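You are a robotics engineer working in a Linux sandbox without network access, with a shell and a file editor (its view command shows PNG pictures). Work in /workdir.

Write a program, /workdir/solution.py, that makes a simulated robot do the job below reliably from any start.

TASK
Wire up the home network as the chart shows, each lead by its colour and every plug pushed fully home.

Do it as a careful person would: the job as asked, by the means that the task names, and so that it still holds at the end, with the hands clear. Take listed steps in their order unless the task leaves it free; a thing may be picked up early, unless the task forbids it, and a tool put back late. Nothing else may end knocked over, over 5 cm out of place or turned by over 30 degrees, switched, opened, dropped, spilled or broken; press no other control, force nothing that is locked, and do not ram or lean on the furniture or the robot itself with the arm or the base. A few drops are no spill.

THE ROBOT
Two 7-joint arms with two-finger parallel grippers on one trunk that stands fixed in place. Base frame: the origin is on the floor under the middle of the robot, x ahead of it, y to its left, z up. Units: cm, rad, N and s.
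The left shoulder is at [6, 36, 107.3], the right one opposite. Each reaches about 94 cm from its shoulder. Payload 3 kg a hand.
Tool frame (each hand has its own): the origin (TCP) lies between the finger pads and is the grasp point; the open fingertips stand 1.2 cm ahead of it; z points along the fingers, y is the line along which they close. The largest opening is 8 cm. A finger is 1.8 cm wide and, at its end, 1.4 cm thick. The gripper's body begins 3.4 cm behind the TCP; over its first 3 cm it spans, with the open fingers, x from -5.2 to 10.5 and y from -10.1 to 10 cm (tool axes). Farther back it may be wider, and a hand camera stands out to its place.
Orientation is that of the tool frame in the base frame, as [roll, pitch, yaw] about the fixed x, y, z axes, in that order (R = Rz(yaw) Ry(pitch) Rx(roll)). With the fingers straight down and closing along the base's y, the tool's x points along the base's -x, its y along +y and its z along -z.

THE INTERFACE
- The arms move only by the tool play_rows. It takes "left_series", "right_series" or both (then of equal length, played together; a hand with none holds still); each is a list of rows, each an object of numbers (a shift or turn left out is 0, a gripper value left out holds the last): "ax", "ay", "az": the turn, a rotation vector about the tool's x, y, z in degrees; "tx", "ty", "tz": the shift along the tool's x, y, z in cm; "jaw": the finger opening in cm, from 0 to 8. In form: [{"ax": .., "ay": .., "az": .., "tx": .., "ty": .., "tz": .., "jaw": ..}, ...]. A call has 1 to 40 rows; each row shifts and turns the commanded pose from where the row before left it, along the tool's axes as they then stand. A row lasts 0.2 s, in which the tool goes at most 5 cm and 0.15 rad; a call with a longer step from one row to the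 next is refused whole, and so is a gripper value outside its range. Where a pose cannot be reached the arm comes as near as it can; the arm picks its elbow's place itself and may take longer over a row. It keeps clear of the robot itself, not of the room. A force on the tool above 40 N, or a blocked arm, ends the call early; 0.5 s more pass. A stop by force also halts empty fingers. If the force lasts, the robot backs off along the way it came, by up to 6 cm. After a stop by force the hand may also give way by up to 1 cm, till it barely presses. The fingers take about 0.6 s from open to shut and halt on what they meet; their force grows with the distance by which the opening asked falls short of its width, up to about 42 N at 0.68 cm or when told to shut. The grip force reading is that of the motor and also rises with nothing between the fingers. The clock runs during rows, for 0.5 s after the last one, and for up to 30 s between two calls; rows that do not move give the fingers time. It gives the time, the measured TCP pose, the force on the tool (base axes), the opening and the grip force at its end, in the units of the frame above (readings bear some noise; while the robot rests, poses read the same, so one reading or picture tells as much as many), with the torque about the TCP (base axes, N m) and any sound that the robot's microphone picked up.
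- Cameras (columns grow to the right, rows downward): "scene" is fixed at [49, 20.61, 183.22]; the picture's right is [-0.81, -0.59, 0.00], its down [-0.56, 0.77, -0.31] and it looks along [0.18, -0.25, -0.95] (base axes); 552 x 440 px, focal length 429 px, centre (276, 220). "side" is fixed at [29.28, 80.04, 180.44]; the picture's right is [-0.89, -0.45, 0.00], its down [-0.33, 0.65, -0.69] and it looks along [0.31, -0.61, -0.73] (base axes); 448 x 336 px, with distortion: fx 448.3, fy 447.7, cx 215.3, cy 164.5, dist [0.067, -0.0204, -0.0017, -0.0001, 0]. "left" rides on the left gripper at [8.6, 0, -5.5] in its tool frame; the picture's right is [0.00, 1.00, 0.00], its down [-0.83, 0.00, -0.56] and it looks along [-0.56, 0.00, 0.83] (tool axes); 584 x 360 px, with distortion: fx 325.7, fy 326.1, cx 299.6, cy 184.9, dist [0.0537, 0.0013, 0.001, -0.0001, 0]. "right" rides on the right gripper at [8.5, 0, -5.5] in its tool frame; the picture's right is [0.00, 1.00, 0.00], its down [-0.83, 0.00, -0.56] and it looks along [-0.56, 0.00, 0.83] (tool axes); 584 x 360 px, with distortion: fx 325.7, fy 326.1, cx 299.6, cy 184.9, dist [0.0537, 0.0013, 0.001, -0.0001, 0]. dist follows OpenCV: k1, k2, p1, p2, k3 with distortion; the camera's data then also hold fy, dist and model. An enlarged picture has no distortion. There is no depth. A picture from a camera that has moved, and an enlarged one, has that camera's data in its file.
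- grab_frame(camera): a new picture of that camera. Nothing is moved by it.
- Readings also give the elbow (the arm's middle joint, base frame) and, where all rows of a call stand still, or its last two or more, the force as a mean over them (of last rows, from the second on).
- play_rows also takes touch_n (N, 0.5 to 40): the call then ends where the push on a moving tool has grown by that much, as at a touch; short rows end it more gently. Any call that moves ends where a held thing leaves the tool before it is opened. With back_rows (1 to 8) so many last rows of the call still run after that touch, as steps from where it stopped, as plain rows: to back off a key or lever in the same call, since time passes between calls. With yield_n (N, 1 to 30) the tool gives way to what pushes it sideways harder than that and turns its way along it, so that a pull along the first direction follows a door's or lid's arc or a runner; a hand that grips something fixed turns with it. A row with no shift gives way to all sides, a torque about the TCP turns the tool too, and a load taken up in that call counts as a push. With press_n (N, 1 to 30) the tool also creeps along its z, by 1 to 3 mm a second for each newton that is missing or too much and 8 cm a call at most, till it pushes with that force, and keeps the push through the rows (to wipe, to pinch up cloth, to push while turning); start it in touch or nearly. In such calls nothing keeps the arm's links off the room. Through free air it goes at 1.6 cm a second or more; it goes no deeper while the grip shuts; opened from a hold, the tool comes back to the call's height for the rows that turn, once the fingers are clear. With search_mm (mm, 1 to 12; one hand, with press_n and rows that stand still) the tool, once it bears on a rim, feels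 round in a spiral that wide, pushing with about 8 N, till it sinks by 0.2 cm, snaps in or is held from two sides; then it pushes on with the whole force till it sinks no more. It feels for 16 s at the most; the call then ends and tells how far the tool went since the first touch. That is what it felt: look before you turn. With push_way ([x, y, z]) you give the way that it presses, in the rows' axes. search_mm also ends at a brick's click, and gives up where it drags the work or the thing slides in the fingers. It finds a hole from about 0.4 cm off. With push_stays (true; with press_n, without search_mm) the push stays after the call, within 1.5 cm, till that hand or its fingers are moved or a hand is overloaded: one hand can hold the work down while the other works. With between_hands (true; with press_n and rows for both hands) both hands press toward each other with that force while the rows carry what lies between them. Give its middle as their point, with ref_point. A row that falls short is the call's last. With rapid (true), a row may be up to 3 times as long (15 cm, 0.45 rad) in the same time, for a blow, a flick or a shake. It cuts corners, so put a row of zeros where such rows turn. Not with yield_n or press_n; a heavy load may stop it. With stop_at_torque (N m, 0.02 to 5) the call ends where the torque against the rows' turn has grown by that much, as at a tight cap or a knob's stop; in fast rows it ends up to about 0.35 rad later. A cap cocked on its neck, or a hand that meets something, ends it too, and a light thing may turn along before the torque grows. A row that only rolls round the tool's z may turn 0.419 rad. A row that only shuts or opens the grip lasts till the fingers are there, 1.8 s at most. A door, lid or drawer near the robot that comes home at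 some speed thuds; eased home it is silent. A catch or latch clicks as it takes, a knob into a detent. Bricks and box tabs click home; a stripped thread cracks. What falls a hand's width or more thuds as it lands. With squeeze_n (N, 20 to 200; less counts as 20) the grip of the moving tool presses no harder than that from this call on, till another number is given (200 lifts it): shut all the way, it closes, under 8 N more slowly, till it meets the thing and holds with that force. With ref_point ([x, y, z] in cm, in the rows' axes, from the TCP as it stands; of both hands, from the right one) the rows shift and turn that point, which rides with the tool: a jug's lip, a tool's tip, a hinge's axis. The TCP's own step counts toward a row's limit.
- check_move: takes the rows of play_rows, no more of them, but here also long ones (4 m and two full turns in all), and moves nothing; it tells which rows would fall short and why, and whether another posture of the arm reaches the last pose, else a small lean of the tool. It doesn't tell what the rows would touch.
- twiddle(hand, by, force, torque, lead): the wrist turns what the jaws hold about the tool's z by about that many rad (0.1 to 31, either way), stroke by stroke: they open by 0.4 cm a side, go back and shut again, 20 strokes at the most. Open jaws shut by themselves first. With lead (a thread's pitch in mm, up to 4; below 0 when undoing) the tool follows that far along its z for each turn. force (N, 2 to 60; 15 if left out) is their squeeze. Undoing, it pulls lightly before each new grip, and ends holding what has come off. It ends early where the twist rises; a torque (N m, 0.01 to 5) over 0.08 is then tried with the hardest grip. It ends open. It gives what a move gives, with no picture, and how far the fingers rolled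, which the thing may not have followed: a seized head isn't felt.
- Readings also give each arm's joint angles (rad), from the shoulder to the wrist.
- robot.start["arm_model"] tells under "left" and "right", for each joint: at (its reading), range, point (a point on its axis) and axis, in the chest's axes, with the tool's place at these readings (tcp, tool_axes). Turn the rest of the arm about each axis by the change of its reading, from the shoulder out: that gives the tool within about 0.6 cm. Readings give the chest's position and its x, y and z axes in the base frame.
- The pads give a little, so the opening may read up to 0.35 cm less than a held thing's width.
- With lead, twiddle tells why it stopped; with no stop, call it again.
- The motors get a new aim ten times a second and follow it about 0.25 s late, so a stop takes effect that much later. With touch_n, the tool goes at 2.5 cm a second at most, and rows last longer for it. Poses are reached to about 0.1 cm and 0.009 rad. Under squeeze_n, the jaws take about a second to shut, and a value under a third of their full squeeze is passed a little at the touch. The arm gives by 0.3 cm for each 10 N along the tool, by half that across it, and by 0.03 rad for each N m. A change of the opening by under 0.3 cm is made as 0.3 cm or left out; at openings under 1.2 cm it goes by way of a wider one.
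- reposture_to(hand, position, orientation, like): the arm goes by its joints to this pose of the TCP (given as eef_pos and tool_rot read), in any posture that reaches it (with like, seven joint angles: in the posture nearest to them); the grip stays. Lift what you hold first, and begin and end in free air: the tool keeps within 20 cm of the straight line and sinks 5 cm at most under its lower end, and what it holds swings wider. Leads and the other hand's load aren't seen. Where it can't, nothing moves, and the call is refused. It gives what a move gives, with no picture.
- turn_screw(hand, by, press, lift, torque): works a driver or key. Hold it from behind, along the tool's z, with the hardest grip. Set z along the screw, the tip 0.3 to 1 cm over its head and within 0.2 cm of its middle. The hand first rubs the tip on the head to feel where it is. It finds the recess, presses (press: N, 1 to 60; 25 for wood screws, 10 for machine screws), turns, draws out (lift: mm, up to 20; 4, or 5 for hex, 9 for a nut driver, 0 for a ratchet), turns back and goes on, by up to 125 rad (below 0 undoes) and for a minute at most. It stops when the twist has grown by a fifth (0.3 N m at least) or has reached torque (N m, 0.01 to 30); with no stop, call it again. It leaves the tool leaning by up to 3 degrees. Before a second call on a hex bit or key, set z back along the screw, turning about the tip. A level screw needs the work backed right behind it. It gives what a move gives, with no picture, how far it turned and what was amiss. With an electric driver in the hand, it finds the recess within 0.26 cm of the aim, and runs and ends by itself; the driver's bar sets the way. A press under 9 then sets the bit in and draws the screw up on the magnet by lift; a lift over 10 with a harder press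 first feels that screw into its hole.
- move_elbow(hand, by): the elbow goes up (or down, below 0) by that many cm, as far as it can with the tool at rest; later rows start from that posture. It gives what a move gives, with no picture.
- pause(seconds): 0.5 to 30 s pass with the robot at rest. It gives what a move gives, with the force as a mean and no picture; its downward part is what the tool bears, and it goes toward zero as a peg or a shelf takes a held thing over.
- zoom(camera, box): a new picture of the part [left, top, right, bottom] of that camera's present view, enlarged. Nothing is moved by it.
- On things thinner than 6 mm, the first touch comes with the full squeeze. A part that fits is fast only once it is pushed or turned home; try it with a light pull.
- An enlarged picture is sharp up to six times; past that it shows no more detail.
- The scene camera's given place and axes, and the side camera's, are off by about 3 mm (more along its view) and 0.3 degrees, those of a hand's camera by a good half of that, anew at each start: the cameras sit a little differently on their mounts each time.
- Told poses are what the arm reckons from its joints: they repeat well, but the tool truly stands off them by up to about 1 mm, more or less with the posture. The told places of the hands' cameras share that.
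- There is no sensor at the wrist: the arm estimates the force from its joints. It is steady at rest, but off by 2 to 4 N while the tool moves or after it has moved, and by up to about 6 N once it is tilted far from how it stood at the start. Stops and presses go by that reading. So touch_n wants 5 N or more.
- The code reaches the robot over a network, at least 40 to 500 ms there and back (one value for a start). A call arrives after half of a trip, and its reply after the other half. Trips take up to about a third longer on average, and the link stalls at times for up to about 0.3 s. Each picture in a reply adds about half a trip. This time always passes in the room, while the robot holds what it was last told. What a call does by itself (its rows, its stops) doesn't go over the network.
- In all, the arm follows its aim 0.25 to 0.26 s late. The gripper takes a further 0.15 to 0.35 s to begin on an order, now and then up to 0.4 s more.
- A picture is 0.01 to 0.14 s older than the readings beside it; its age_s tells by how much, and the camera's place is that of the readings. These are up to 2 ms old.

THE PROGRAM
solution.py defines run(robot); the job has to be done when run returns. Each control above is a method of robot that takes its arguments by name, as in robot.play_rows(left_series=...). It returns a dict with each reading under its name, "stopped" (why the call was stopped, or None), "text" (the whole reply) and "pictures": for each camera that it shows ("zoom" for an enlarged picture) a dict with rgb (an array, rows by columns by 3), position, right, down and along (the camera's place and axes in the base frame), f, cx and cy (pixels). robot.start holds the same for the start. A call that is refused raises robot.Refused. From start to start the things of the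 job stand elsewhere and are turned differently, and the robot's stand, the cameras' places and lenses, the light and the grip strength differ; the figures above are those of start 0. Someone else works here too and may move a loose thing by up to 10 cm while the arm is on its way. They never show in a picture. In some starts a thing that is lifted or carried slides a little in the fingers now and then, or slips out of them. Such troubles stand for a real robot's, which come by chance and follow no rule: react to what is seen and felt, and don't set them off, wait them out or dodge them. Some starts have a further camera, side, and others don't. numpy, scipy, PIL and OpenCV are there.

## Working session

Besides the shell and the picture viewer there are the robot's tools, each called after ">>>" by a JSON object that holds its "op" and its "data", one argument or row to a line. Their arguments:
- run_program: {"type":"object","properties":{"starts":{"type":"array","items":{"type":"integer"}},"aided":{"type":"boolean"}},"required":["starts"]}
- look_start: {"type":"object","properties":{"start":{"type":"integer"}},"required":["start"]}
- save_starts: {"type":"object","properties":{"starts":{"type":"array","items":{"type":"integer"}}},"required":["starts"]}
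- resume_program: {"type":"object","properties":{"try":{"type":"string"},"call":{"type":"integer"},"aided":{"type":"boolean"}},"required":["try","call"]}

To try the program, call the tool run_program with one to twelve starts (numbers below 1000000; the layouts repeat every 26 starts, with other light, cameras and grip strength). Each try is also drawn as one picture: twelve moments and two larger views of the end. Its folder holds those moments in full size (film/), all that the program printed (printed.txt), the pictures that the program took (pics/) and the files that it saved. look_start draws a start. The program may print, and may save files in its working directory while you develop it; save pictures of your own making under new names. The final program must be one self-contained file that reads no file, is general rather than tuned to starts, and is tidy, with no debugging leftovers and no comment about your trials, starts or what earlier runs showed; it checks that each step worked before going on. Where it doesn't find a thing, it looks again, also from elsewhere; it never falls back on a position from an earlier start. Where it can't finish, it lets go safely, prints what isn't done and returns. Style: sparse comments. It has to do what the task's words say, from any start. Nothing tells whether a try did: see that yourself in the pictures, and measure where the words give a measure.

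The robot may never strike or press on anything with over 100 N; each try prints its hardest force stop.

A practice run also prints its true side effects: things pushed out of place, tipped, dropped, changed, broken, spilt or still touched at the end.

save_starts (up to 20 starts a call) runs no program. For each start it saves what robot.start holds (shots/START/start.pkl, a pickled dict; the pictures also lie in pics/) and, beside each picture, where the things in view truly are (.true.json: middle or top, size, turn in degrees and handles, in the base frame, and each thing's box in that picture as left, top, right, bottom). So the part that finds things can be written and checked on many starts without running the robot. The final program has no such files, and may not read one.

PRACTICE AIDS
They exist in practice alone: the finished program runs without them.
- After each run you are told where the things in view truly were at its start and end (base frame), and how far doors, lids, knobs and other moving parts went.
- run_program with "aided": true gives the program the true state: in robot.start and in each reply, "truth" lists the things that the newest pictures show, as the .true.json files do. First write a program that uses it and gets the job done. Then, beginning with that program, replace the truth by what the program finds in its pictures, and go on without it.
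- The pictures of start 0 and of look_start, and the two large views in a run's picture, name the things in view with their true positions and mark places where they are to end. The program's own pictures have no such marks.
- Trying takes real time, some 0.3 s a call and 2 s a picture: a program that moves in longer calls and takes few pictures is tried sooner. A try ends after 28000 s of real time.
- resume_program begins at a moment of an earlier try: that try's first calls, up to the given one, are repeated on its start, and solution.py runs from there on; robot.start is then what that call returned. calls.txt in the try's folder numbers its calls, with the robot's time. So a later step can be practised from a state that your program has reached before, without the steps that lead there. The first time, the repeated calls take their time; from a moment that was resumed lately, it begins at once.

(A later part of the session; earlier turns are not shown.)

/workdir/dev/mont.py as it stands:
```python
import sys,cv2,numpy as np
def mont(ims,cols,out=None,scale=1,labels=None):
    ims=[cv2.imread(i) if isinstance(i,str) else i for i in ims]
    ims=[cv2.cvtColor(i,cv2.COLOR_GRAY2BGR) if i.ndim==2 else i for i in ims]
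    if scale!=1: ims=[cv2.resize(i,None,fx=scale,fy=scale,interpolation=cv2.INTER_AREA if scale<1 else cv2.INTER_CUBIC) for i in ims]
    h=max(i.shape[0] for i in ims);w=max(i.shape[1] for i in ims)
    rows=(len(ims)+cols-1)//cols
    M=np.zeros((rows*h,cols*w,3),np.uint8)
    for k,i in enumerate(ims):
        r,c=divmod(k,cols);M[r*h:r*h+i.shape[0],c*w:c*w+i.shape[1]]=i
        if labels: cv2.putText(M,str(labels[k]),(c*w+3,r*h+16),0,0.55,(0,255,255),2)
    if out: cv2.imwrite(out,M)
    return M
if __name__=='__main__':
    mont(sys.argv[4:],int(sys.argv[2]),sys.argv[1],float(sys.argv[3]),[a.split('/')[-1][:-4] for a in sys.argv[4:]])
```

View /workdir/v/sc0.png

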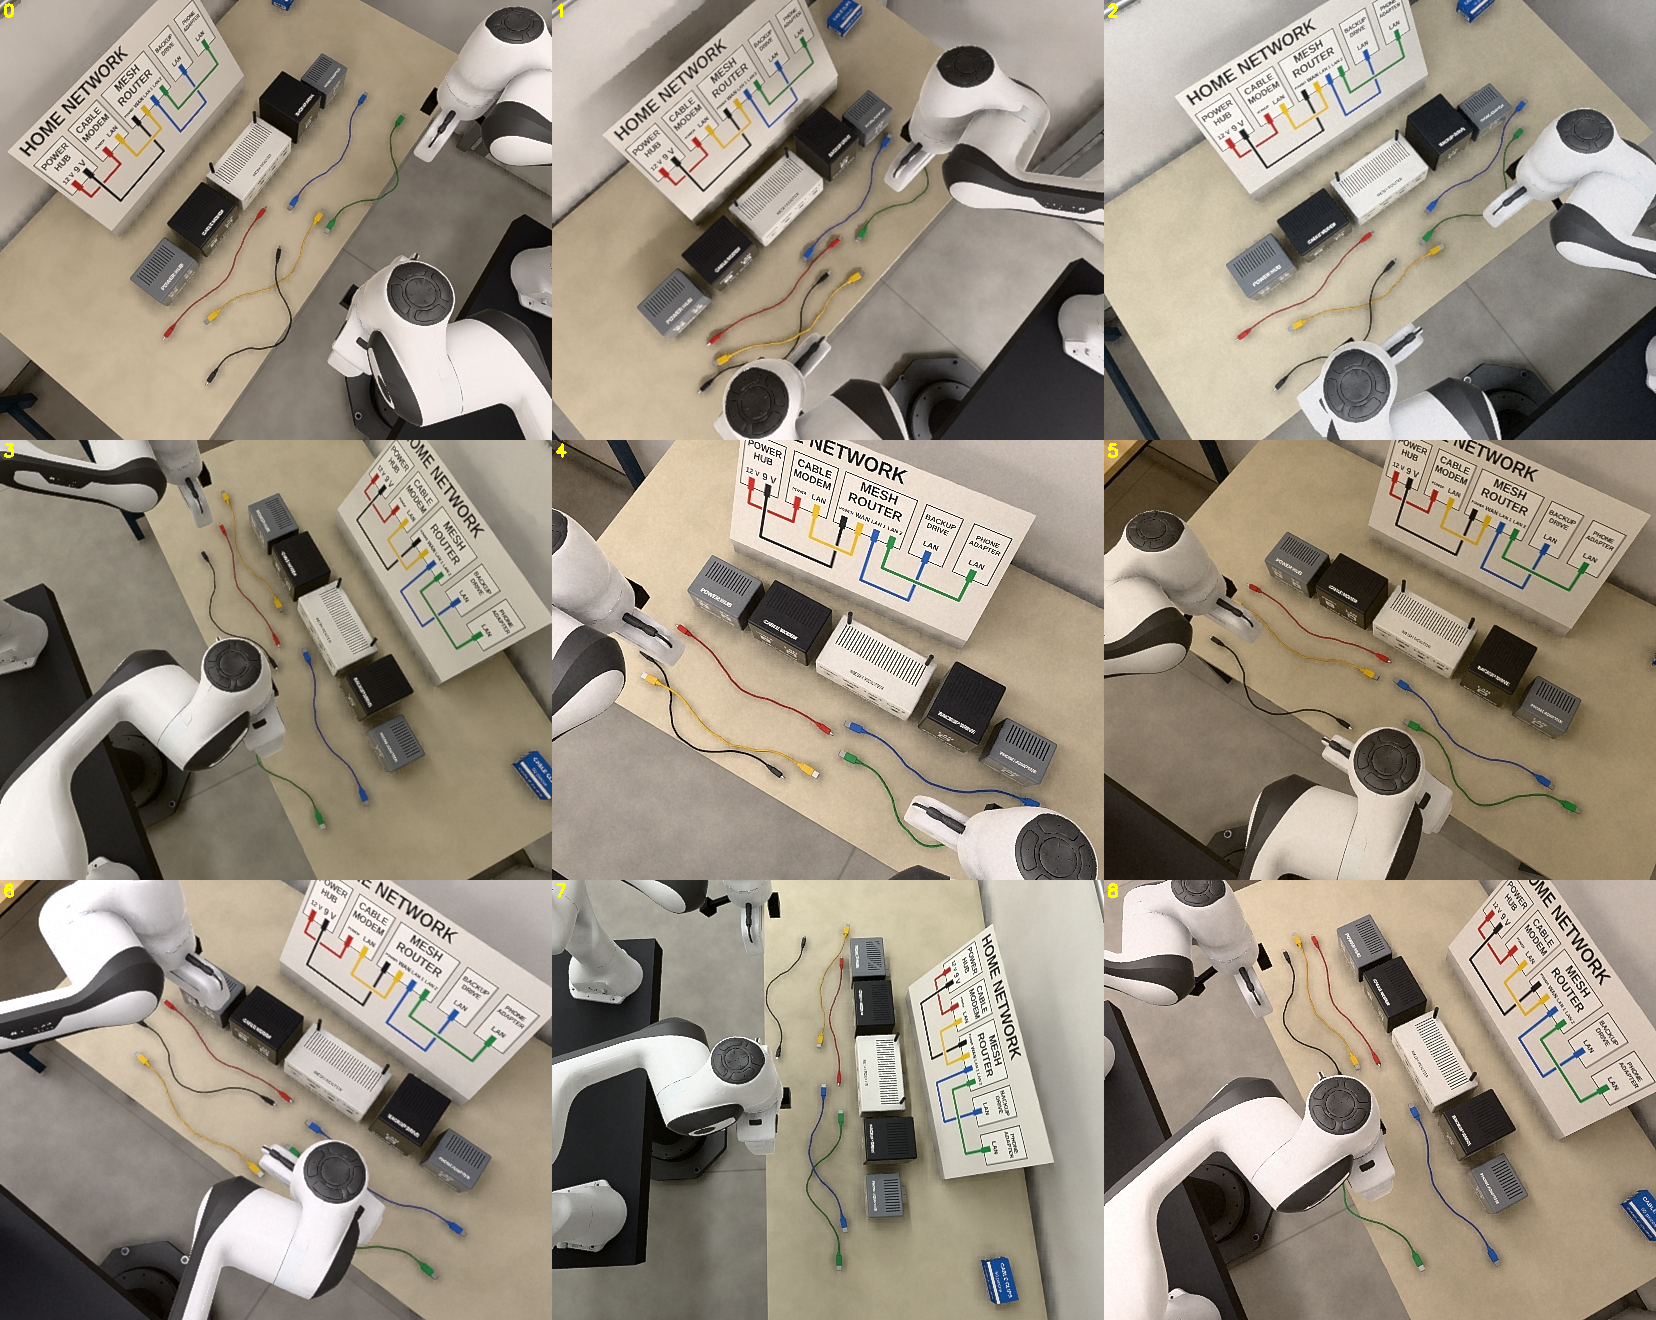

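View /workdir/v/sc1.png

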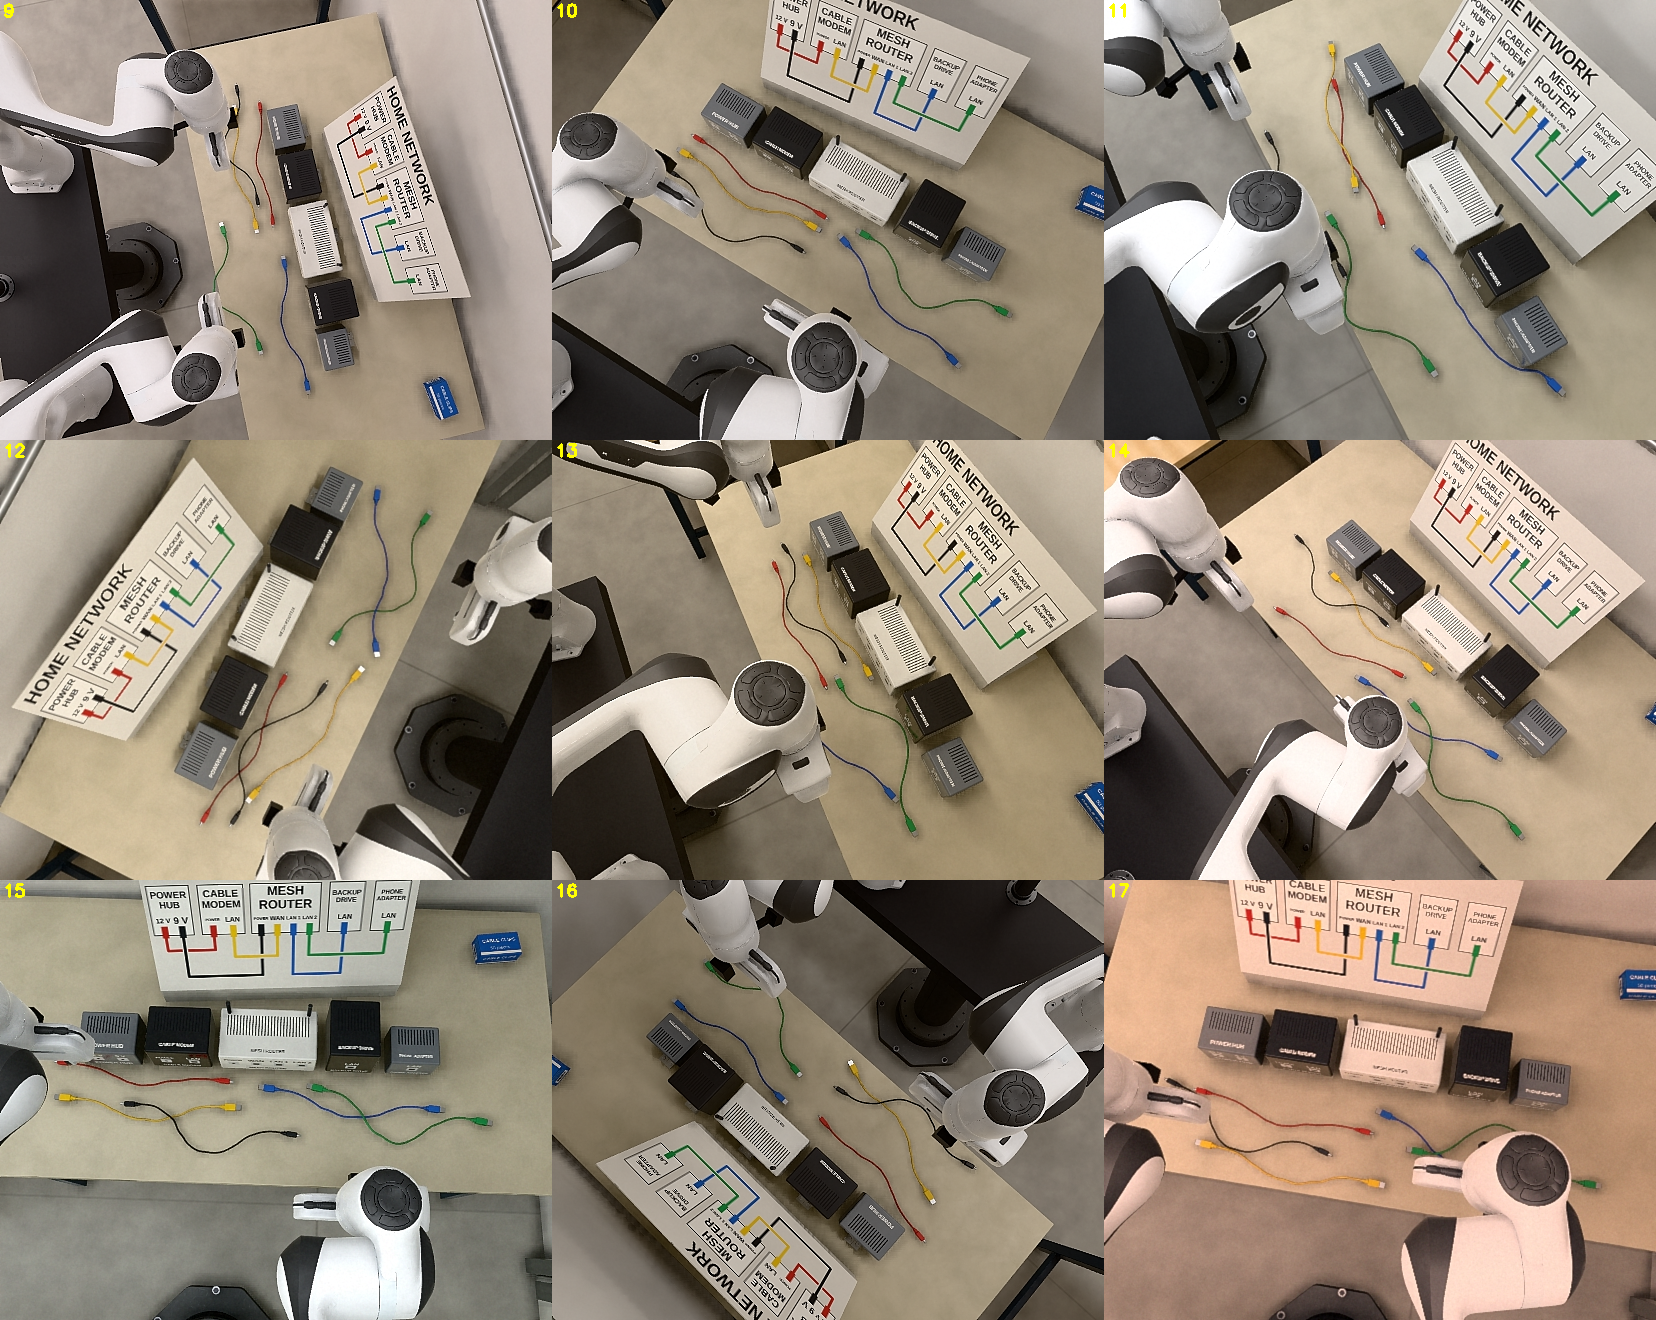

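View /workdir/v/sc2.png

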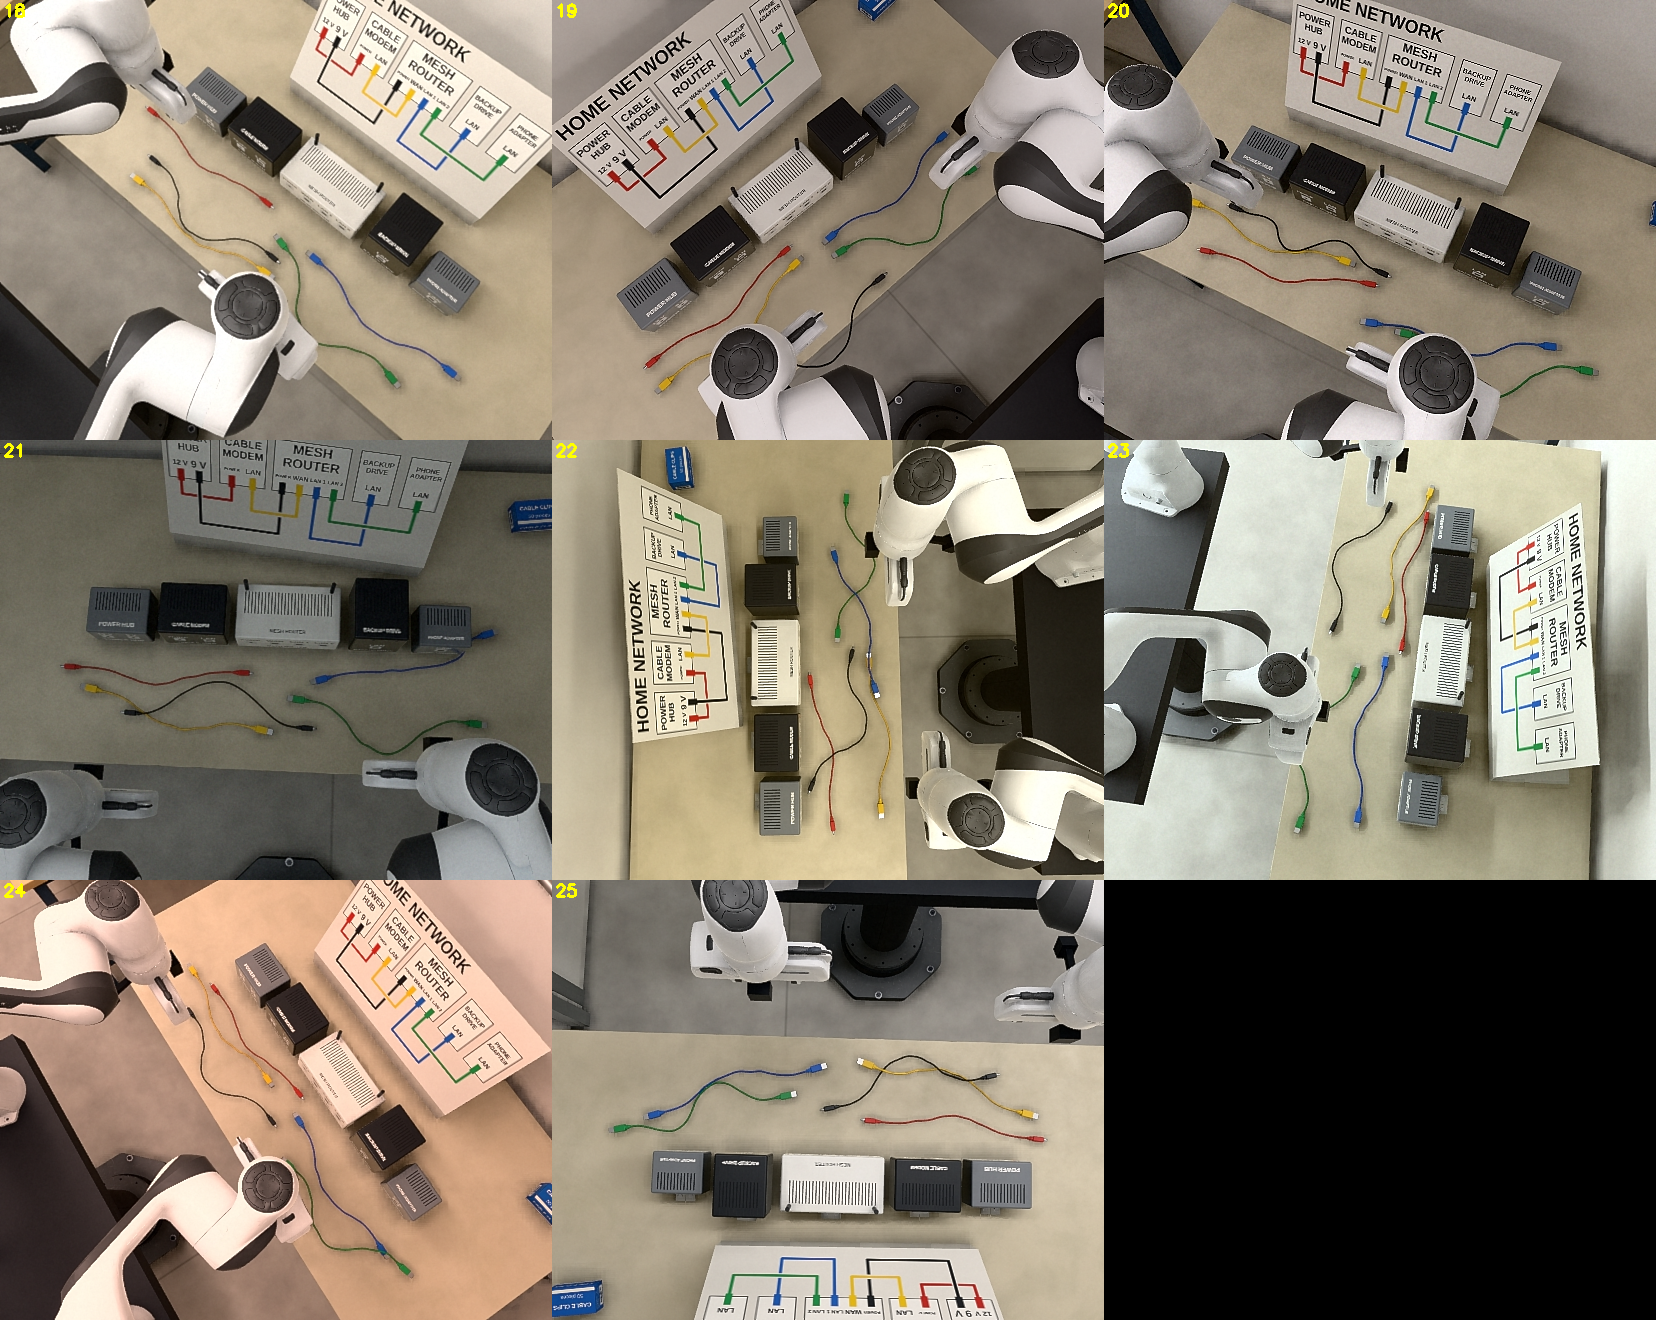

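```bash
cd /workdir; python3 -c "
import json,glob,pickle
for s in range(26):
    T={}
    for f in glob.glob(f'shots/{s}/pics/*.true.json'):
        for t in json.load(open(f))['things']:
            T[(t['name'],tuple(t['centre']))]=t
    o=[]
    for (n,c),t in sorted(T.items()):
        if 'plug' in n: o.append('%s(%.0f,%.0f,%.1f|%d,%d)'%(n[:3],c[0],c[1],c[2],t['yaw'],t['tilt']))
        elif 'lead' not in n and s<3: o.append(n+str(c))
    print(s,' '.join(o))
"
```

```text
0 bla(59,32,74.6|1,90) bla(64,-1,74.7|-154,87) blu(69,-15,74.6|3,90) blu(71,-54,74.6|-177,90) gre(57,-16,74.6|2,90) gre(58,-54,74.6|-178,90) red(74,-8,74.6|180,90) red(74,30,74.6|0,90) yel(61,-16,74.6|-178,90) yel(68,21,74.6|-11,90)
1 bla(62,0,74.6|176,90) bla(64,38,74.6|-5,90) blu(69,-2,74.6|9,90) blu(75,-40,74.6|-171,90) gre(62,-15,74.6|13,90) gre(71,-53,74.6|-167,90) red(66,-9,74.6|172,90) red(71,29,74.6|-8,90) yel(56,-6,74.6|165,90) yel(66,31,74.6|-18,90)
2 bla(59,42,74.6|10,90) bla(65,4,74.6|-170,89) blu(71,-13,74.6|12,90) blu(79,-51,74.6|-169,90) gre(65,-8,74.6|11,90) gre(73,-45,74.6|-169,90) red(73,43,74.6|2,90) red(75,5,74.6|-178,90) yel(61,-7,74.6|171,90) yel(67,31,74.6|-9,90)
3 bla(62,36,74.6|5,90) bla(65,-2,74.6|-175,90) blu(70,-42,74.6|174,90) blu(74,-4,74.6|-6,90) gre(58,-42,74.6|175,90) gre(61,-4,74.6|-4,90) red(69,4,74.6|178,90) red(70,42,74.6|-2,90) yel(74,13,74.6|178,90) yel(75,52,74.6|-2,90)
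4 bla(56,11,74.6|174,90) bla(63,48,74.6|-11,90) blu(72,1,74.6|6,90) blu(76,-37,74.6|-174,90) gre(66,-1,74.6|4,90) gre(68,-39,74.6|-176,90) red(68,7,74.6|175,90) red(72,45,74.6|-5,90) yel(59,44,74.7|3,87) yel(59,5,74.6|178,90)
5 bla(56,-7,74.6|179,90) bla(56,31,74.6|-1,90) blu(68,-52,74.6|176,90) blu(71,-14,74.6|-4,90) gre(64,-21,74.6|4,90) gre(66,-59,74.6|-176,90) red(73,32,74.6|2,90) red(74,-6,74.6|-178,90) yel(67,33,74.6|3,90) yel(69,-5,74.6|-177,90)
6 bla(67,36,74.6|4,90) bla(70,-2,74.6|-176,90) blu(71,-53,74.6|180,90) blu(71,-15,74.6|0,90) gre(60,-53,74.6|175,90) gre(63,-14,74.6|-5,90) red(73,-5,74.6|177,90) red(75,33,74.6|-3,90) yel(55,-9,74.6|172,90) yel(60,29,74.6|-7,90)
7 bla(55,8,74.6|167,90) bla(64,45,74.6|-13,90) blu(68,-4,74.6|-5,90) blu(72,-41,74.6|-170,90) gre(70,-51,74.6|178,90) gre(73,-12,74.6|-3,90) red(73,-1,74.6|176,90) red(76,37,74.6|-4,90) yel(68,12,74.6|165,90) yel(78,49,74.6|-15,90)
8 bla(62,1,74.6|177,90) bla(64,39,74.6|-3,90) blu(74,-15,74.6|0,90) blu(74,-54,74.6|-180,90) gre(58,-8,74.6|1,90) gre(58,-47,74.6|-179,90) red(72,2,74.6|179,90) red(73,40,74.6|-1,90) yel(67,4,74.6|178,90) yel(69,42,74.6|-2,90)
9 bla(69,10,74.6|178,90) bla(70,48,74.6|-2,90) blu(72,-50,74.6|178,90) blu(73,-12,74.6|-2,90) gre(56,3,74.6|5,90) gre(60,-36,74.6|-175,90) red(73,2,74.6|174,90) red(77,40,74.6|-6,90) yel(67,2,74.6|178,90) yel(68,40,74.6|-2,90)
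10 bla(62,-2,74.6|180,90) bla(63,36,74.6|0,90) blu(58,-48,74.6|163,90) blu(70,-11,74.6|-17,90) gre(74,-14,74.6|1,90) gre(75,-53,74.6|-179,90) red(73,-2,74.6|179,90) red(74,36,74.6|-1,90) yel(69,37,74.6|1,90) yel(69,-2,74.6|-179,90)
11 bla(54,24,74.6|1,90) bla(55,-14,74.6|-179,90) blu(72,-19,74.6|16,90) blu(82,-56,74.6|-164,90) gre(58,-2,74.6|5,90) gre(62,-41,74.6|-175,90) red(68,-8,74.6|170,90) red(75,30,74.6|-10,90) yel(67,3,74.6|162,90) yel(79,40,74.6|-18,90)
12 bla(65,3,74.6|172,90) bla(70,41,74.6|-8,90) blu(58,-12,74.6|34,88) blu(74,-47,74.6|-161,90) gre(60,-47,74.6|171,90) gre(68,-10,74.6|-8,90) red(75,6,74.6|176,90) red(77,44,74.6|-4,90) yel(59,-3,74.6|165,90) yel(69,34,74.6|-15,90)
13 bla(70,36,74.6|9,90) bla(71,-3,74.6|-179,90) blu(56,-2,74.6|17,90) blu(67,-39,74.6|-163,90) gre(68,-9,74.6|1,90) gre(68,-48,74.6|-179,90) red(64,-7,74.6|179,90) red(65,31,74.6|0,90) yel(74,29,74.6|2,90) yel(76,-9,74.6|-178,90)
14 bla(75,46,74.6|0,90) bla(75,8,74.6|-179,89) blu(60,-0,74.6|17,90) blu(71,-37,74.6|-163,90) gre(62,-53,74.6|176,90) gre(65,-15,74.6|-4,88) red(56,31,74.6|18,90) red(68,-6,74.6|-162,90) yel(74,28,74.6|4,90) yel(75,-10,74.6|-179,90)
15 bla(63,-22,74.6|173,90) bla(68,15,74.6|0,89) blu(70,-55,74.6|175,90) blu(73,-17,74.6|-5,90) gre(67,-66,74.6|170,90) gre(74,-28,74.6|-11,90) red(75,-6,74.6|175,90) red(78,32,74.6|-5,90) yel(68,-8,74.6|179,90) yel(69,30,74.6|-2,90)
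16 bla(54,39,74.6|13,90) bla(62,1,74.6|-170,90) blu(75,-10,74.6|0,90) blu(75,-48,74.6|-180,90) gre(61,-50,74.6|172,90) gre(66,-12,74.6|-8,90) red(72,3,74.6|173,90) red(77,41,74.6|-7,90) yel(56,-1,74.6|159,90) yel(67,36,74.6|-16,90)
17 bla(61,6,74.6|165,90) bla(71,42,74.6|-15,90) blu(61,-44,74.6|165,90) blu(71,-7,74.6|-15,90) gre(63,-54,74.6|178,90) gre(64,-15,74.6|-2,90) red(67,-3,74.6|175,90) red(70,35,74.6|-5,90) yel(56,-7,74.6|176,90) yel(58,32,74.6|-4,90)
18 bla(63,27,74.6|1,90) bla(63,-11,74.6|-179,90) blu(69,-57,74.6|179,90) blu(69,-19,74.6|0,90) gre(59,-48,74.6|169,90) gre(67,-11,74.6|-11,90) red(72,37,74.6|1,90) red(72,-2,74.6|-179,90) yel(56,26,74.6|4,90) yel(59,-12,74.6|-176,90)
19 bla(54,-11,74.6|177,90) bla(56,27,74.6|-3,90) blu(69,-9,74.6|2,90) blu(70,-47,74.6|-178,90) gre(59,-46,74.6|172,90) gre(65,-8,74.6|-8,90) red(73,40,74.6|1,90) red(73,2,74.6|-179,90) yel(67,40,74.6|3,90) yel(69,2,74.6|-177,90)
20 bla(70,27,74.6|1,90) bla(70,-11,74.6|-179,90) blu(59,-14,74.6|18,90) blu(71,-50,74.6|-162,90) gre(60,-22,74.6|14,90) gre(70,-59,74.6|-166,90) red(58,27,74.6|14,90) red(67,-10,74.6|-166,90) yel(67,36,74.6|4,90) yel(69,-3,74.6|-176,90)
21 bla(60,-1,74.6|177,90) bla(62,37,74.6|-2,89) blu(71,-4,74.6|18,90) blu(83,-41,74.6|-162,90) gre(63,-38,74.6|175,90) gre(66,1,74.6|-5,90) red(72,51,74.6|0,90) red(72,13,74.6|-180,90) yel(60,8,74.6|169,90) yel(67,46,74.6|-11,90)
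22 bla(64,-9,74.6|166,90) bla(75,26,74.6|-23,89) blu(58,0,74.6|15,90) blu(68,-37,74.6|-165,90) gre(64,-53,74.6|175,90) gre(68,-15,74.6|-5,90) red(70,36,74.6|7,90) red(75,-2,74.6|-172,90) yel(57,32,74.6|3,90) yel(59,-7,74.6|-177,90)
23 bla(56,1,74.6|166,90) bla(65,38,74.6|-14,90) blu(69,-45,74.6|178,90) blu(70,-7,74.6|-2,90) gre(56,-48,74.6|169,90) gre(63,-10,74.6|-11,90) red(74,-2,74.6|177,90) red(76,36,74.6|-3,90) yel(68,6,74.6|169,90) yel(76,44,74.6|-11,90)
24 bla(61,28,74.6|4,90) bla(64,-10,74.6|-176,90) blu(69,-53,74.6|179,90) blu(70,-14,74.6|-1,90) gre(61,-22,74.6|15,90) gre(71,-60,74.6|-165,90) red(70,30,74.6|5,90) red(74,-8,74.6|-175,90) yel(68,38,74.6|1,90) yel(69,-0,74.6|-179,90)
25 bla(59,19,74.7|14,87) bla(67,-18,74.6|-167,90) blu(58,-21,74.6|18,90) blu(70,-58,74.6|-162,90) gre(65,-28,74.6|13,90) gre(74,-65,74.6|-167,90) red(70,-8,74.6|175,90) red(73,30,74.6|-5,90) yel(57,-9,74.7|160,87) yel(67,28,74.6|-13,90)
```

```bash
cd /workdir/dev; python3 -c "
from mont import *
mont([f'../shots/{s}/pics/000_{c}.png' for s in (0,1) for c in ('right','left')],2,'../v/a.png',scale=1.5)
"; python3 -c "
import pickle
for s in range(26):
    d=pickle.load(open(f'../shots/{s}/start.pkl','rb'))
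    p=d['pictures']
    print(s,d['left_eef_pos'],d['right_eef_pos'],d['chest position'],p['left']['rgb'].shape[:2],p['left']['f'],p['left'].get('model'),p['left'].get('dist',[0])[0],p['scene']['rgb'].shape[:2],p['scene']['f'],p['scene'].get('model'),(p['left']['position']-d['left_eef_pos']).round(1),p['left']['along'].round(2))
"
```

```text
0 [40.6, 6.08, 110.02] [47.95, -32.99, 108.92] [0.01, 0.0, 107.29] (360, 584) 325.7 radial 0.0537 (440, 552) 428.8 None [-8.6  0.   5.4] [ 0.56 -0.   -0.83]
1 [49.71, 22.1, 109.21] [58.79, -24.59, 110.69] [0.0, 0.0, 107.31] (360, 584) 325.7 radial 0.0537 (440, 552) 450.2 None [-8.6  0.   5.4] [ 0.56  0.   -0.83]
2 [49.66, 22.2, 112.24] [56.77, -20.17, 105.85] [0.0, 0.01, 107.3] (360, 584) 325.7 radial 0.0537 (440, 552) 467.3 None [-8.5 -0.   5.5] [ 0.56  0.   -0.83]
3 [61.91, 32.25, 104.52] [53.96, -15.65, 109.46] [-0.01, 0.0, 107.28] (360, 584) 325.7 radial 0.0537 (440, 552) 430.7 None [-8.5 -0.   5.5] [ 0.56 -0.   -0.83]
4 [60.3, 34.33, 113.45] [58.57, -21.56, 111.24] [0.0, 0.0, 107.31] (360, 584) 325.7 radial 0.0537 (440, 552) 547.4 None [-8.5  0.1  5.5] [ 0.56  0.   -0.83]
5 [55.61, 18.05, 104.32] [45.91, -23.71, 108.43] [0.01, -0.02, 107.29] (360, 584) 325.7 radial 0.0537 (440, 552) 491.5 None [-8.5 -0.1  5.5] [ 0.56  0.   -0.83]
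6 [68.29, 14.71, 113.89] [54.01, -23.91, 106.21] [0.01, -0.01, 107.3] (360, 584) 325.7 radial 0.0537 (440, 552) 494.3 None [-8.5  0.   5.5] [ 0.56 -0.   -0.83]
7 [55.59, 23.58, 111.97] [56.58, -16.47, 109.84] [-0.01, -0.01, 107.3] (360, 584) 325.7 radial 0.0537 (440, 552) 413.6 None [-8.5  0.1  5.5] [ 0.56  0.   -0.83]
8 [52.75, 17.86, 104.75] [56.52, -21.32, 111.16] [0.01, 0.01, 107.31] (360, 584) 325.7 radial 0.0537 (440, 552) 473.2 None [-8.6  0.   5.5] [ 0.56  0.   -0.83]
9 [64.06, 21.23, 112.33] [55.83, -23.65, 110.21] [0.0, -0.01, 107.29] (360, 584) 325.7 radial 0.0537 (440, 552) 374.5 None [-8.5 -0.   5.5] [ 0.56 -0.   -0.83]
10 [56.47, 22.77, 104.71] [48.97, -17.83, 111.75] [-0.01, -0.01, 107.31] (360, 584) 325.7 radial 0.0537 (440, 552) 464.1 None [-8.5 -0.   5.5] [ 0.56  0.   -0.83]
11 [49.83, 18.17, 105.4] [47.52, -22.01, 112.09] [0.01, 0.01, 107.29] (360, 584) 325.7 radial 0.0537 (440, 552) 530.0 None [-8.5 -0.   5.4] [ 0.56 -0.   -0.83]
12 [62.79, 27.01, 108.76] [51.82, -21.17, 110.01] [-0.0, -0.02, 107.29] (360, 584) 325.7 radial 0.0537 (440, 552) 471.6 None [-8.5 -0.   5.5] [ 0.56  0.   -0.83]
13 [63.47, 26.57, 107.07] [50.98, -24.42, 113.31] [0.01, 0.01, 107.29] (360, 584) 325.7 radial 0.0537 (440, 552) 425.8 None [-8.6 -0.   5.5] [ 0.56  0.   -0.83]
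14 [46.63, 22.58, 114.34] [48.0, -19.63, 105.52] [0.0, -0.01, 107.3] (360, 584) 325.7 radial 0.0537 (440, 552) 444.2 None [-8.5 -0.   5.4] [ 0.56  0.   -0.83]
15 [66.96, 19.62, 111.39] [44.59, -32.17, 105.03] [0.01, -0.01, 107.3] (360, 584) 325.7 radial 0.0537 (440, 552) 525.5 None [-8.5  0.   5.5] [ 0.56 -0.   -0.83]
16 [58.6, 23.24, 109.95] [62.66, -25.24, 110.89] [0.02, -0.01, 107.29] (360, 584) 325.7 radial 0.0537 (440, 552) 436.9 None [-8.6 -0.1  5.4] [ 0.56  0.   -0.83]
17 [59.83, 27.7, 112.27] [56.04, -22.83, 113.72] [-0.01, -0.01, 107.31] (360, 584) 325.7 radial 0.0537 (440, 552) 530.6 None [-8.5 -0.1  5.5] [ 0.56  0.   -0.83]
18 [65.53, 18.18, 111.16] [47.83, -21.45, 108.93] [-0.01, 0.0, 107.31] (360, 584) 325.7 radial 0.0537 (440, 552) 501.8 None [-8.5  0.1  5.5] [ 0.56  0.   -0.83]
19 [53.46, 17.05, 107.37] [57.32, -29.38, 112.4] [0.01, 0.0, 107.29] (360, 584) 325.7 radial 0.0537 (440, 552) 489.4 None [-8.5  0.1  5.5] [ 0.56  0.   -0.83]
20 [62.83, 16.32, 110.28] [47.83, -27.18, 112.1] [-0.0, -0.01, 107.3] (360, 584) 325.7 radial 0.0537 (440, 552) 530.6 None [-8.5  0.   5.4] [ 0.56 -0.   -0.83]
21 [45.91, 31.72, 106.12] [51.71, -17.7, 110.45] [0.01, -0.0, 107.31] (360, 584) 325.7 radial 0.0537 (440, 552) 548.7 None [-8.5  0.   5.5] [ 0.56 -0.   -0.83]
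22 [51.25, 19.66, 104.02] [58.68, -22.11, 114.38] [0.01, 0.01, 107.3] (360, 584) 325.7 radial 0.0537 (440, 552) 430.3 None [-8.5  0.   5.4] [ 0.56  0.   -0.83]
23 [65.11, 22.39, 110.6] [57.15, -29.19, 104.63] [-0.01, 0.0, 107.28] (360, 584) 325.7 radial 0.0537 (440, 552) 595.9 None [-8.5  0.   5.5] [ 0.56  0.   -0.83]
24 [56.53, 18.68, 109.49] [53.71, -25.43, 103.78] [0.01, -0.01, 107.29] (360, 584) 325.7 radial 0.0537 (440, 552) 449.8 None [-8.5  0.   5.5] [ 0.56 -0.   -0.83]
25 [53.24, 17.61, 109.45] [48.81, -28.31, 112.44] [-0.01, 0.01, 107.33] (360, 584) 325.7 radial 0.0537 (440, 552) 522.7 None [-8.5  0.   5.5] [ 0.56  0.   -0.83]
```

View /workdir/v/a.png

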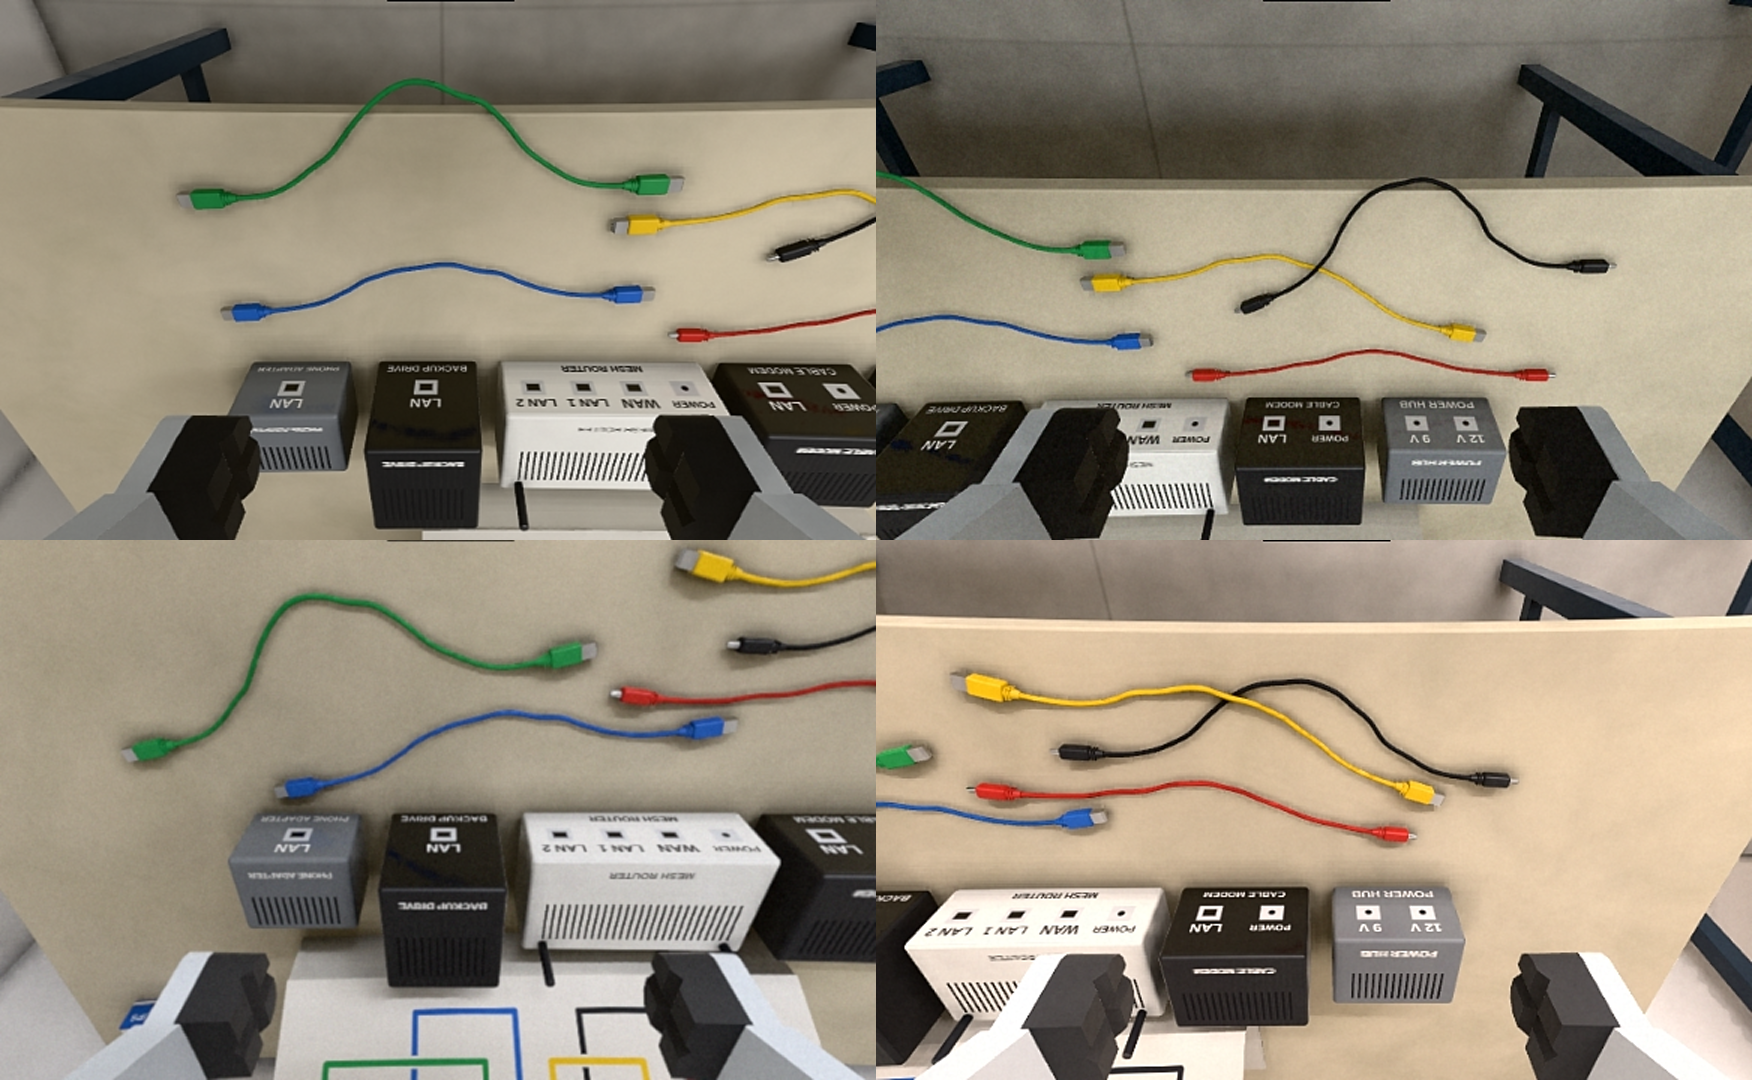

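```bash
cd /workdir; cat > dev/base.py <<'E'
import numpy as np, cv2, time, pickle
from scipy.spatial.transform import Rotation as Rot

def pose(r, h):
    return np.array(r[h+'_eef_pos'], float), Rot.from_euler('xyz', r[h+'_tool_rot']).as_matrix()

def tool(yaw, tilt, flip=False):
    R = Rot.from_euler('z', yaw, degrees=True).as_matrix() @ Rot.from_euler('y', -tilt, degrees=True).as_matrix() @ np.diag([-1., 1, -1])
    return R @ np.diag([-1., -1, 1]) if flip else R

def rows_to(p0, R0, p1, R1, step=4.0, turn=0.14, jaw=None):
    rv = Rot.from_matrix(R0.T @ R1).as_rotvec()
    n = max(1, int(np.ceil(max(np.linalg.norm(p1-p0)/step, np.linalg.norm(rv)/turn))))
    out = []
    for i in range(n):
        R = R0 @ Rot.from_rotvec(rv*i/n).as_matrix()
        t = R.T @ (p1-p0)/n
        a = np.degrees(rv/n)
        row = dict(tx=t[0], ty=t[1], tz=t[2], ax=a[0], ay=a[1], az=a[2])
        if jaw is not None: row['jaw'] = jaw
        out.append({k: float(v) for k, v in row.items()})
    return out

class Bot:
    def __init__(s, robot):
        s.r = robot; s.last = robot.start
    def pose(s, h): return pose(s.last, h)
    def play(s, h, rows, **kw):
        t=time.time()
        for i in range(0, len(rows), 40):
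            s.last = s.r.play_rows(**{h+'_series': rows[i:i+40]}, **kw)
            if s.last['stopped']: break
        L = s.last
        print(h, len(rows), 't=%.1f'%L['time_s'], 'real %.1f'%(time.time()-t), L[h+'_eef_pos'], L[h+'_tool_rot'], 'F', L[h+'_contact_force'], 'T', L[h+'_torque'], 'w', L[h+'_width'], L[h+'_grip_force'], L['stopped'], flush=True)
        return L
    def go(s, h, p, R, step=4.0, turn=0.14, jaw=None, **kw):
        p0, R0 = s.pose(h)
        L = s.play(h, rows_to(p0, R0, np.array(p, float), R, step, turn, jaw), **kw)
        p1, R1 = s.pose(h)
        print('   err', (p1-p).round(2), np.degrees(Rot.from_matrix(R1@R.T).as_rotvec()).round(2))
        return L
E
cat dev/base.py > solution.py; cat >> solution.py <<'E'

def run(robot):
    b = Bot(robot)
    print([a for a in dir(robot) if not a.startswith('_')])
    z = robot.zoom(camera='scene', box=[10, 0, 260, 230]); print(z['text']); print({k: (v if k != 'rgb' else v.shape) for k, v in z['pictures']['zoom'].items()})
    L = b.go('left', [68, 12, 85], tool(0, 25)); print(L['text']); print(L.keys())
    b.go('left', [68, 12, 85], tool(0, 25))
    b.go('left', [68, 12, 85], tool(0, 25))
    g = robot.grab_frame(camera='left'); print(g['text']); print(g.keys())
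    b.go('right', [70, -22, 85], tool(0, 40))
    robot.grab_frame(camera='right')
    z = robot.zoom(camera='right', box=[200, 60, 400, 200]); print({k: (v if k != 'rgb' else v.shape) for k, v in z['pictures']['zoom'].items()})
    robot.grab_frame(camera='side')
    b.go('left', [67.5, 21.2, 79], tool(-79+180, 0))
    robot.grab_frame(camera='left')
    b.go('right', [68.6, -15.2, 79], tool(-87, 0))
    robot.grab_frame(camera='right')
    b.go('right', [60.8, -15.7, 79], tool(0, 0))
    robot.grab_frame(camera='right')
    b.go('right', [60.8, -15.7, 79], tool(90, 0))
    robot.grab_frame(camera='right')
    b.go('left', [58, 20, 95], tool(0, 0), jaw=1.5)
    b.go('right', [58, -8, 103], tool(90, 56))
    robot.grab_frame(camera='right')
    robot.zoom(camera='right', box=[220, 110, 380, 230])
    robot.grab_frame(camera='left')
    b.go('left', [58, 20, 95], tool(-90, 0), jaw=1.5)
    robot.grab_frame(camera='right')
    robot.zoom(camera='right', box=[220, 110, 380, 230])
E
```

```text
(no output)
```

>>> {"op": "run_program", "data": {
  "starts": [0],
  "aided": true
}}

```text
start 0: the program ran to its end; ended at 30 s after 25 calls; force stops 0; side effects: none; picture: runs/003_start0/film.png
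truly, at the start (base frame, cm): red lead middle [72.6, 11.4, 74.3]; red plug middle [73.9, 30.5, 74.6], turned 0.0 degrees; red plug middle [73.9, -7.7, 74.6], turned 180.0 degrees; black lead middle [55.5, 14.7, 74.4]; black plug middle [58.9, 32.5, 74.6], turned 1.0 degrees; black plug middle [63.6, -1.3, 74.7], turned -154.0 degrees; yellow lead middle [61.3, 3.2, 74.3]; yellow plug middle [67.5, 21.2, 74.6], turned -11.0 degrees; yellow plug middle [60.8, -15.7, 74.6], turned -178.0 degrees; blue lead middle [67.8, -34.6, 74.3]; blue plug middle [68.6, -15.2, 74.6], turned 3.0 degrees; blue plug middle [70.9, -53.7, 74.6], turned -177.0 degrees; green lead middle [53.6, -35.0, 74.2]; green plug middle [56.9, -15.5, 74.6], turned 2.0 degrees; green plug middle [58.3, -54.1, 74.6], turned -178.0 degrees
truly, at the end (base frame, cm): red lead middle [72.6, 11.4, 74.3]; red plug middle [73.9, 30.5, 74.6], turned 0.0 degrees; red plug middle [73.9, -7.7, 74.6], turned 180.0 degrees; black lead middle [55.5, 14.7, 74.4]; black plug middle [58.9, 32.5, 74.6], turned 1.0 degrees; black plug middle [63.6, -1.3, 74.7], turned -154.0 degrees; yellow lead middle [61.3, 3.2, 74.3]; yellow plug middle [67.5, 21.2, 74.6], turned -11.0 degrees; yellow plug middle [60.8, -15.7, 74.6], turned -178.0 degrees; blue lead middle [67.8, -34.6, 74.3]; blue plug middle [68.6, -15.2, 74.6], turned 3.0 degrees; blue plug middle [70.9, -53.7, 74.6], turned -177.0 degrees; green lead middle [53.6, -35.0, 74.2]; green plug middle [56.9, -15.5, 74.6], turned 2.0 degrees
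0001, 1.0, 0.0], [-0.0002, 0.0, 1.0]]
dict_keys(['stopped', 'text', 'time_s', 'left_eef_pos', 'left_tool_rot', 'left_contact_force', 'left_torque', 'left_width', 'left_grip_force', 'left_joint angles', 'left_elbow', 'right_eef_pos', 'right_tool_rot', 'right_contact_force', 'right_torque', 'right_width', 'right_grip_force', 'right_joint angles', 'right_elbow', "left joints allow a turn about the tool's z of", 'chest position', 'chest axes', 'truth', 'pictures'])
left 1 t=3.7 real 0.4 [68.0, 12.06, 85.05] [-3.14, 0.44, -3.14] F [-1.9, 1.4, -0.2] T [-0.03, -0.49, -0.09] w 8.0 0.0 None
   err [0.   0.06 0.05] [-0.08 -0.21  0.05]
left 1 t=4.5 real 0.4 [68.01, 12.04, 84.92] [-3.14, 0.44, -3.14] F [-1.9, 0.9, -0.1] T [-0.03, -0.4, -0.09] w 8.0 0.1 None
   err [ 0.01  0.04 -0.08] [-0.08 -0.21  0.05]
taken
dict_keys(['stopped', 'text', 'taken', 'truth', 'pictures'])
right 9 t=7.2 real 1.0 [69.98, -21.89, 85.16] [3.136, 0.698, -3.14] F [-0.6, 1.6, 1.4] T [-0.05, -0.39, -0.27] w 8.0 0.1 None
   err [-0.02  0.11  0.16] [0.25 0.01 0.3 ]
{'position': array([ 59.96, -22.16,  83.78]), 'right': array([-0.0041,  1.    , -0.0011]), 'down': array([0.2725, 0.0021, 0.9622]), 'along': array([ 0.9622,  0.0036, -0.2725]), 'f': 842.1, 'cx': 290.9, 'cy': 320.3, 'age_s': 0.038, 'rgb': (359, 584, 3)}
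left 13 t=11.0 real 1.4 [67.51, 21.18, 79.0] [-3.14, 0.0, -1.379] F [-0.3, 0.6, -0.3] T [0.12, -0.03, 0.03] w 8.0 0.0 None
   err [ 0.01 -0.02  0.  ] [ 0.02 -0.09 -0.01]
right 12 t=14.2 real 1.3 [68.62, -15.11, 79.01] [-3.138, -0.002, 1.616] F [-0.6, 0.0, 0.7] T [0.04, -0.2, 0.11] w 8.0 0.2 None
   err [0.02 0.09 0.01] [ 0.1   0.21 -0.41]
right 11 t=17.2 real 1.3 [60.85, -15.78, 79.02] [-3.138, 0.009, -3.138] F [-0.7, 0.3, 0.2] T [-0.01, -0.28, 0.07] w 8.0 0.0 None
   err [ 0.05 -0.08  0.02] [-0.2  -0.52  0.2 ]
right 12 t=20.5 real 1.3 [60.75, -15.74, 79.0] [-3.141, 0.002, -1.573] F [-0.7, 0.5, 0.8] T [-0.07, -0.25, 0.05] w 8.0 0.2 None
   err [-0.05 -0.04  0.  ] [ 0.11 -0.03 -0.13]
left 13 t=24.1 real 1.4 [57.97, 20.04, 94.94] [-3.14, 0.003, -3.14] F [-0.3, 1.0, -0.3] T [-0.36, -0.03, 0.02] w 1.51 0.1 None
   err [-0.03  0.04 -0.06] [-0.09 -0.17  0.09]
right 7 t=26.1 real 0.9 [58.06, -7.97, 103.04] [-3.141, 0.972, -1.567] F [0.2, 0.4, -1.3] T [-0.02, -0.13, 0.31] w 8.0 0.2 None
   err [0.06 0.03 0.04] [-0.31 -0.02  0.19]
left 12 t=29.7 real 1.3 [58.0, 19.91, 94.96] [-3.14, 0.0, 1.569] F [-0.1, 1.4, 0.0] T [-0.19, 0.03, -0.2] w 1.51 0.1 None
   err [ 0.   -0.09 -0.04] [ 0.    0.09 -0.1 ]
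```

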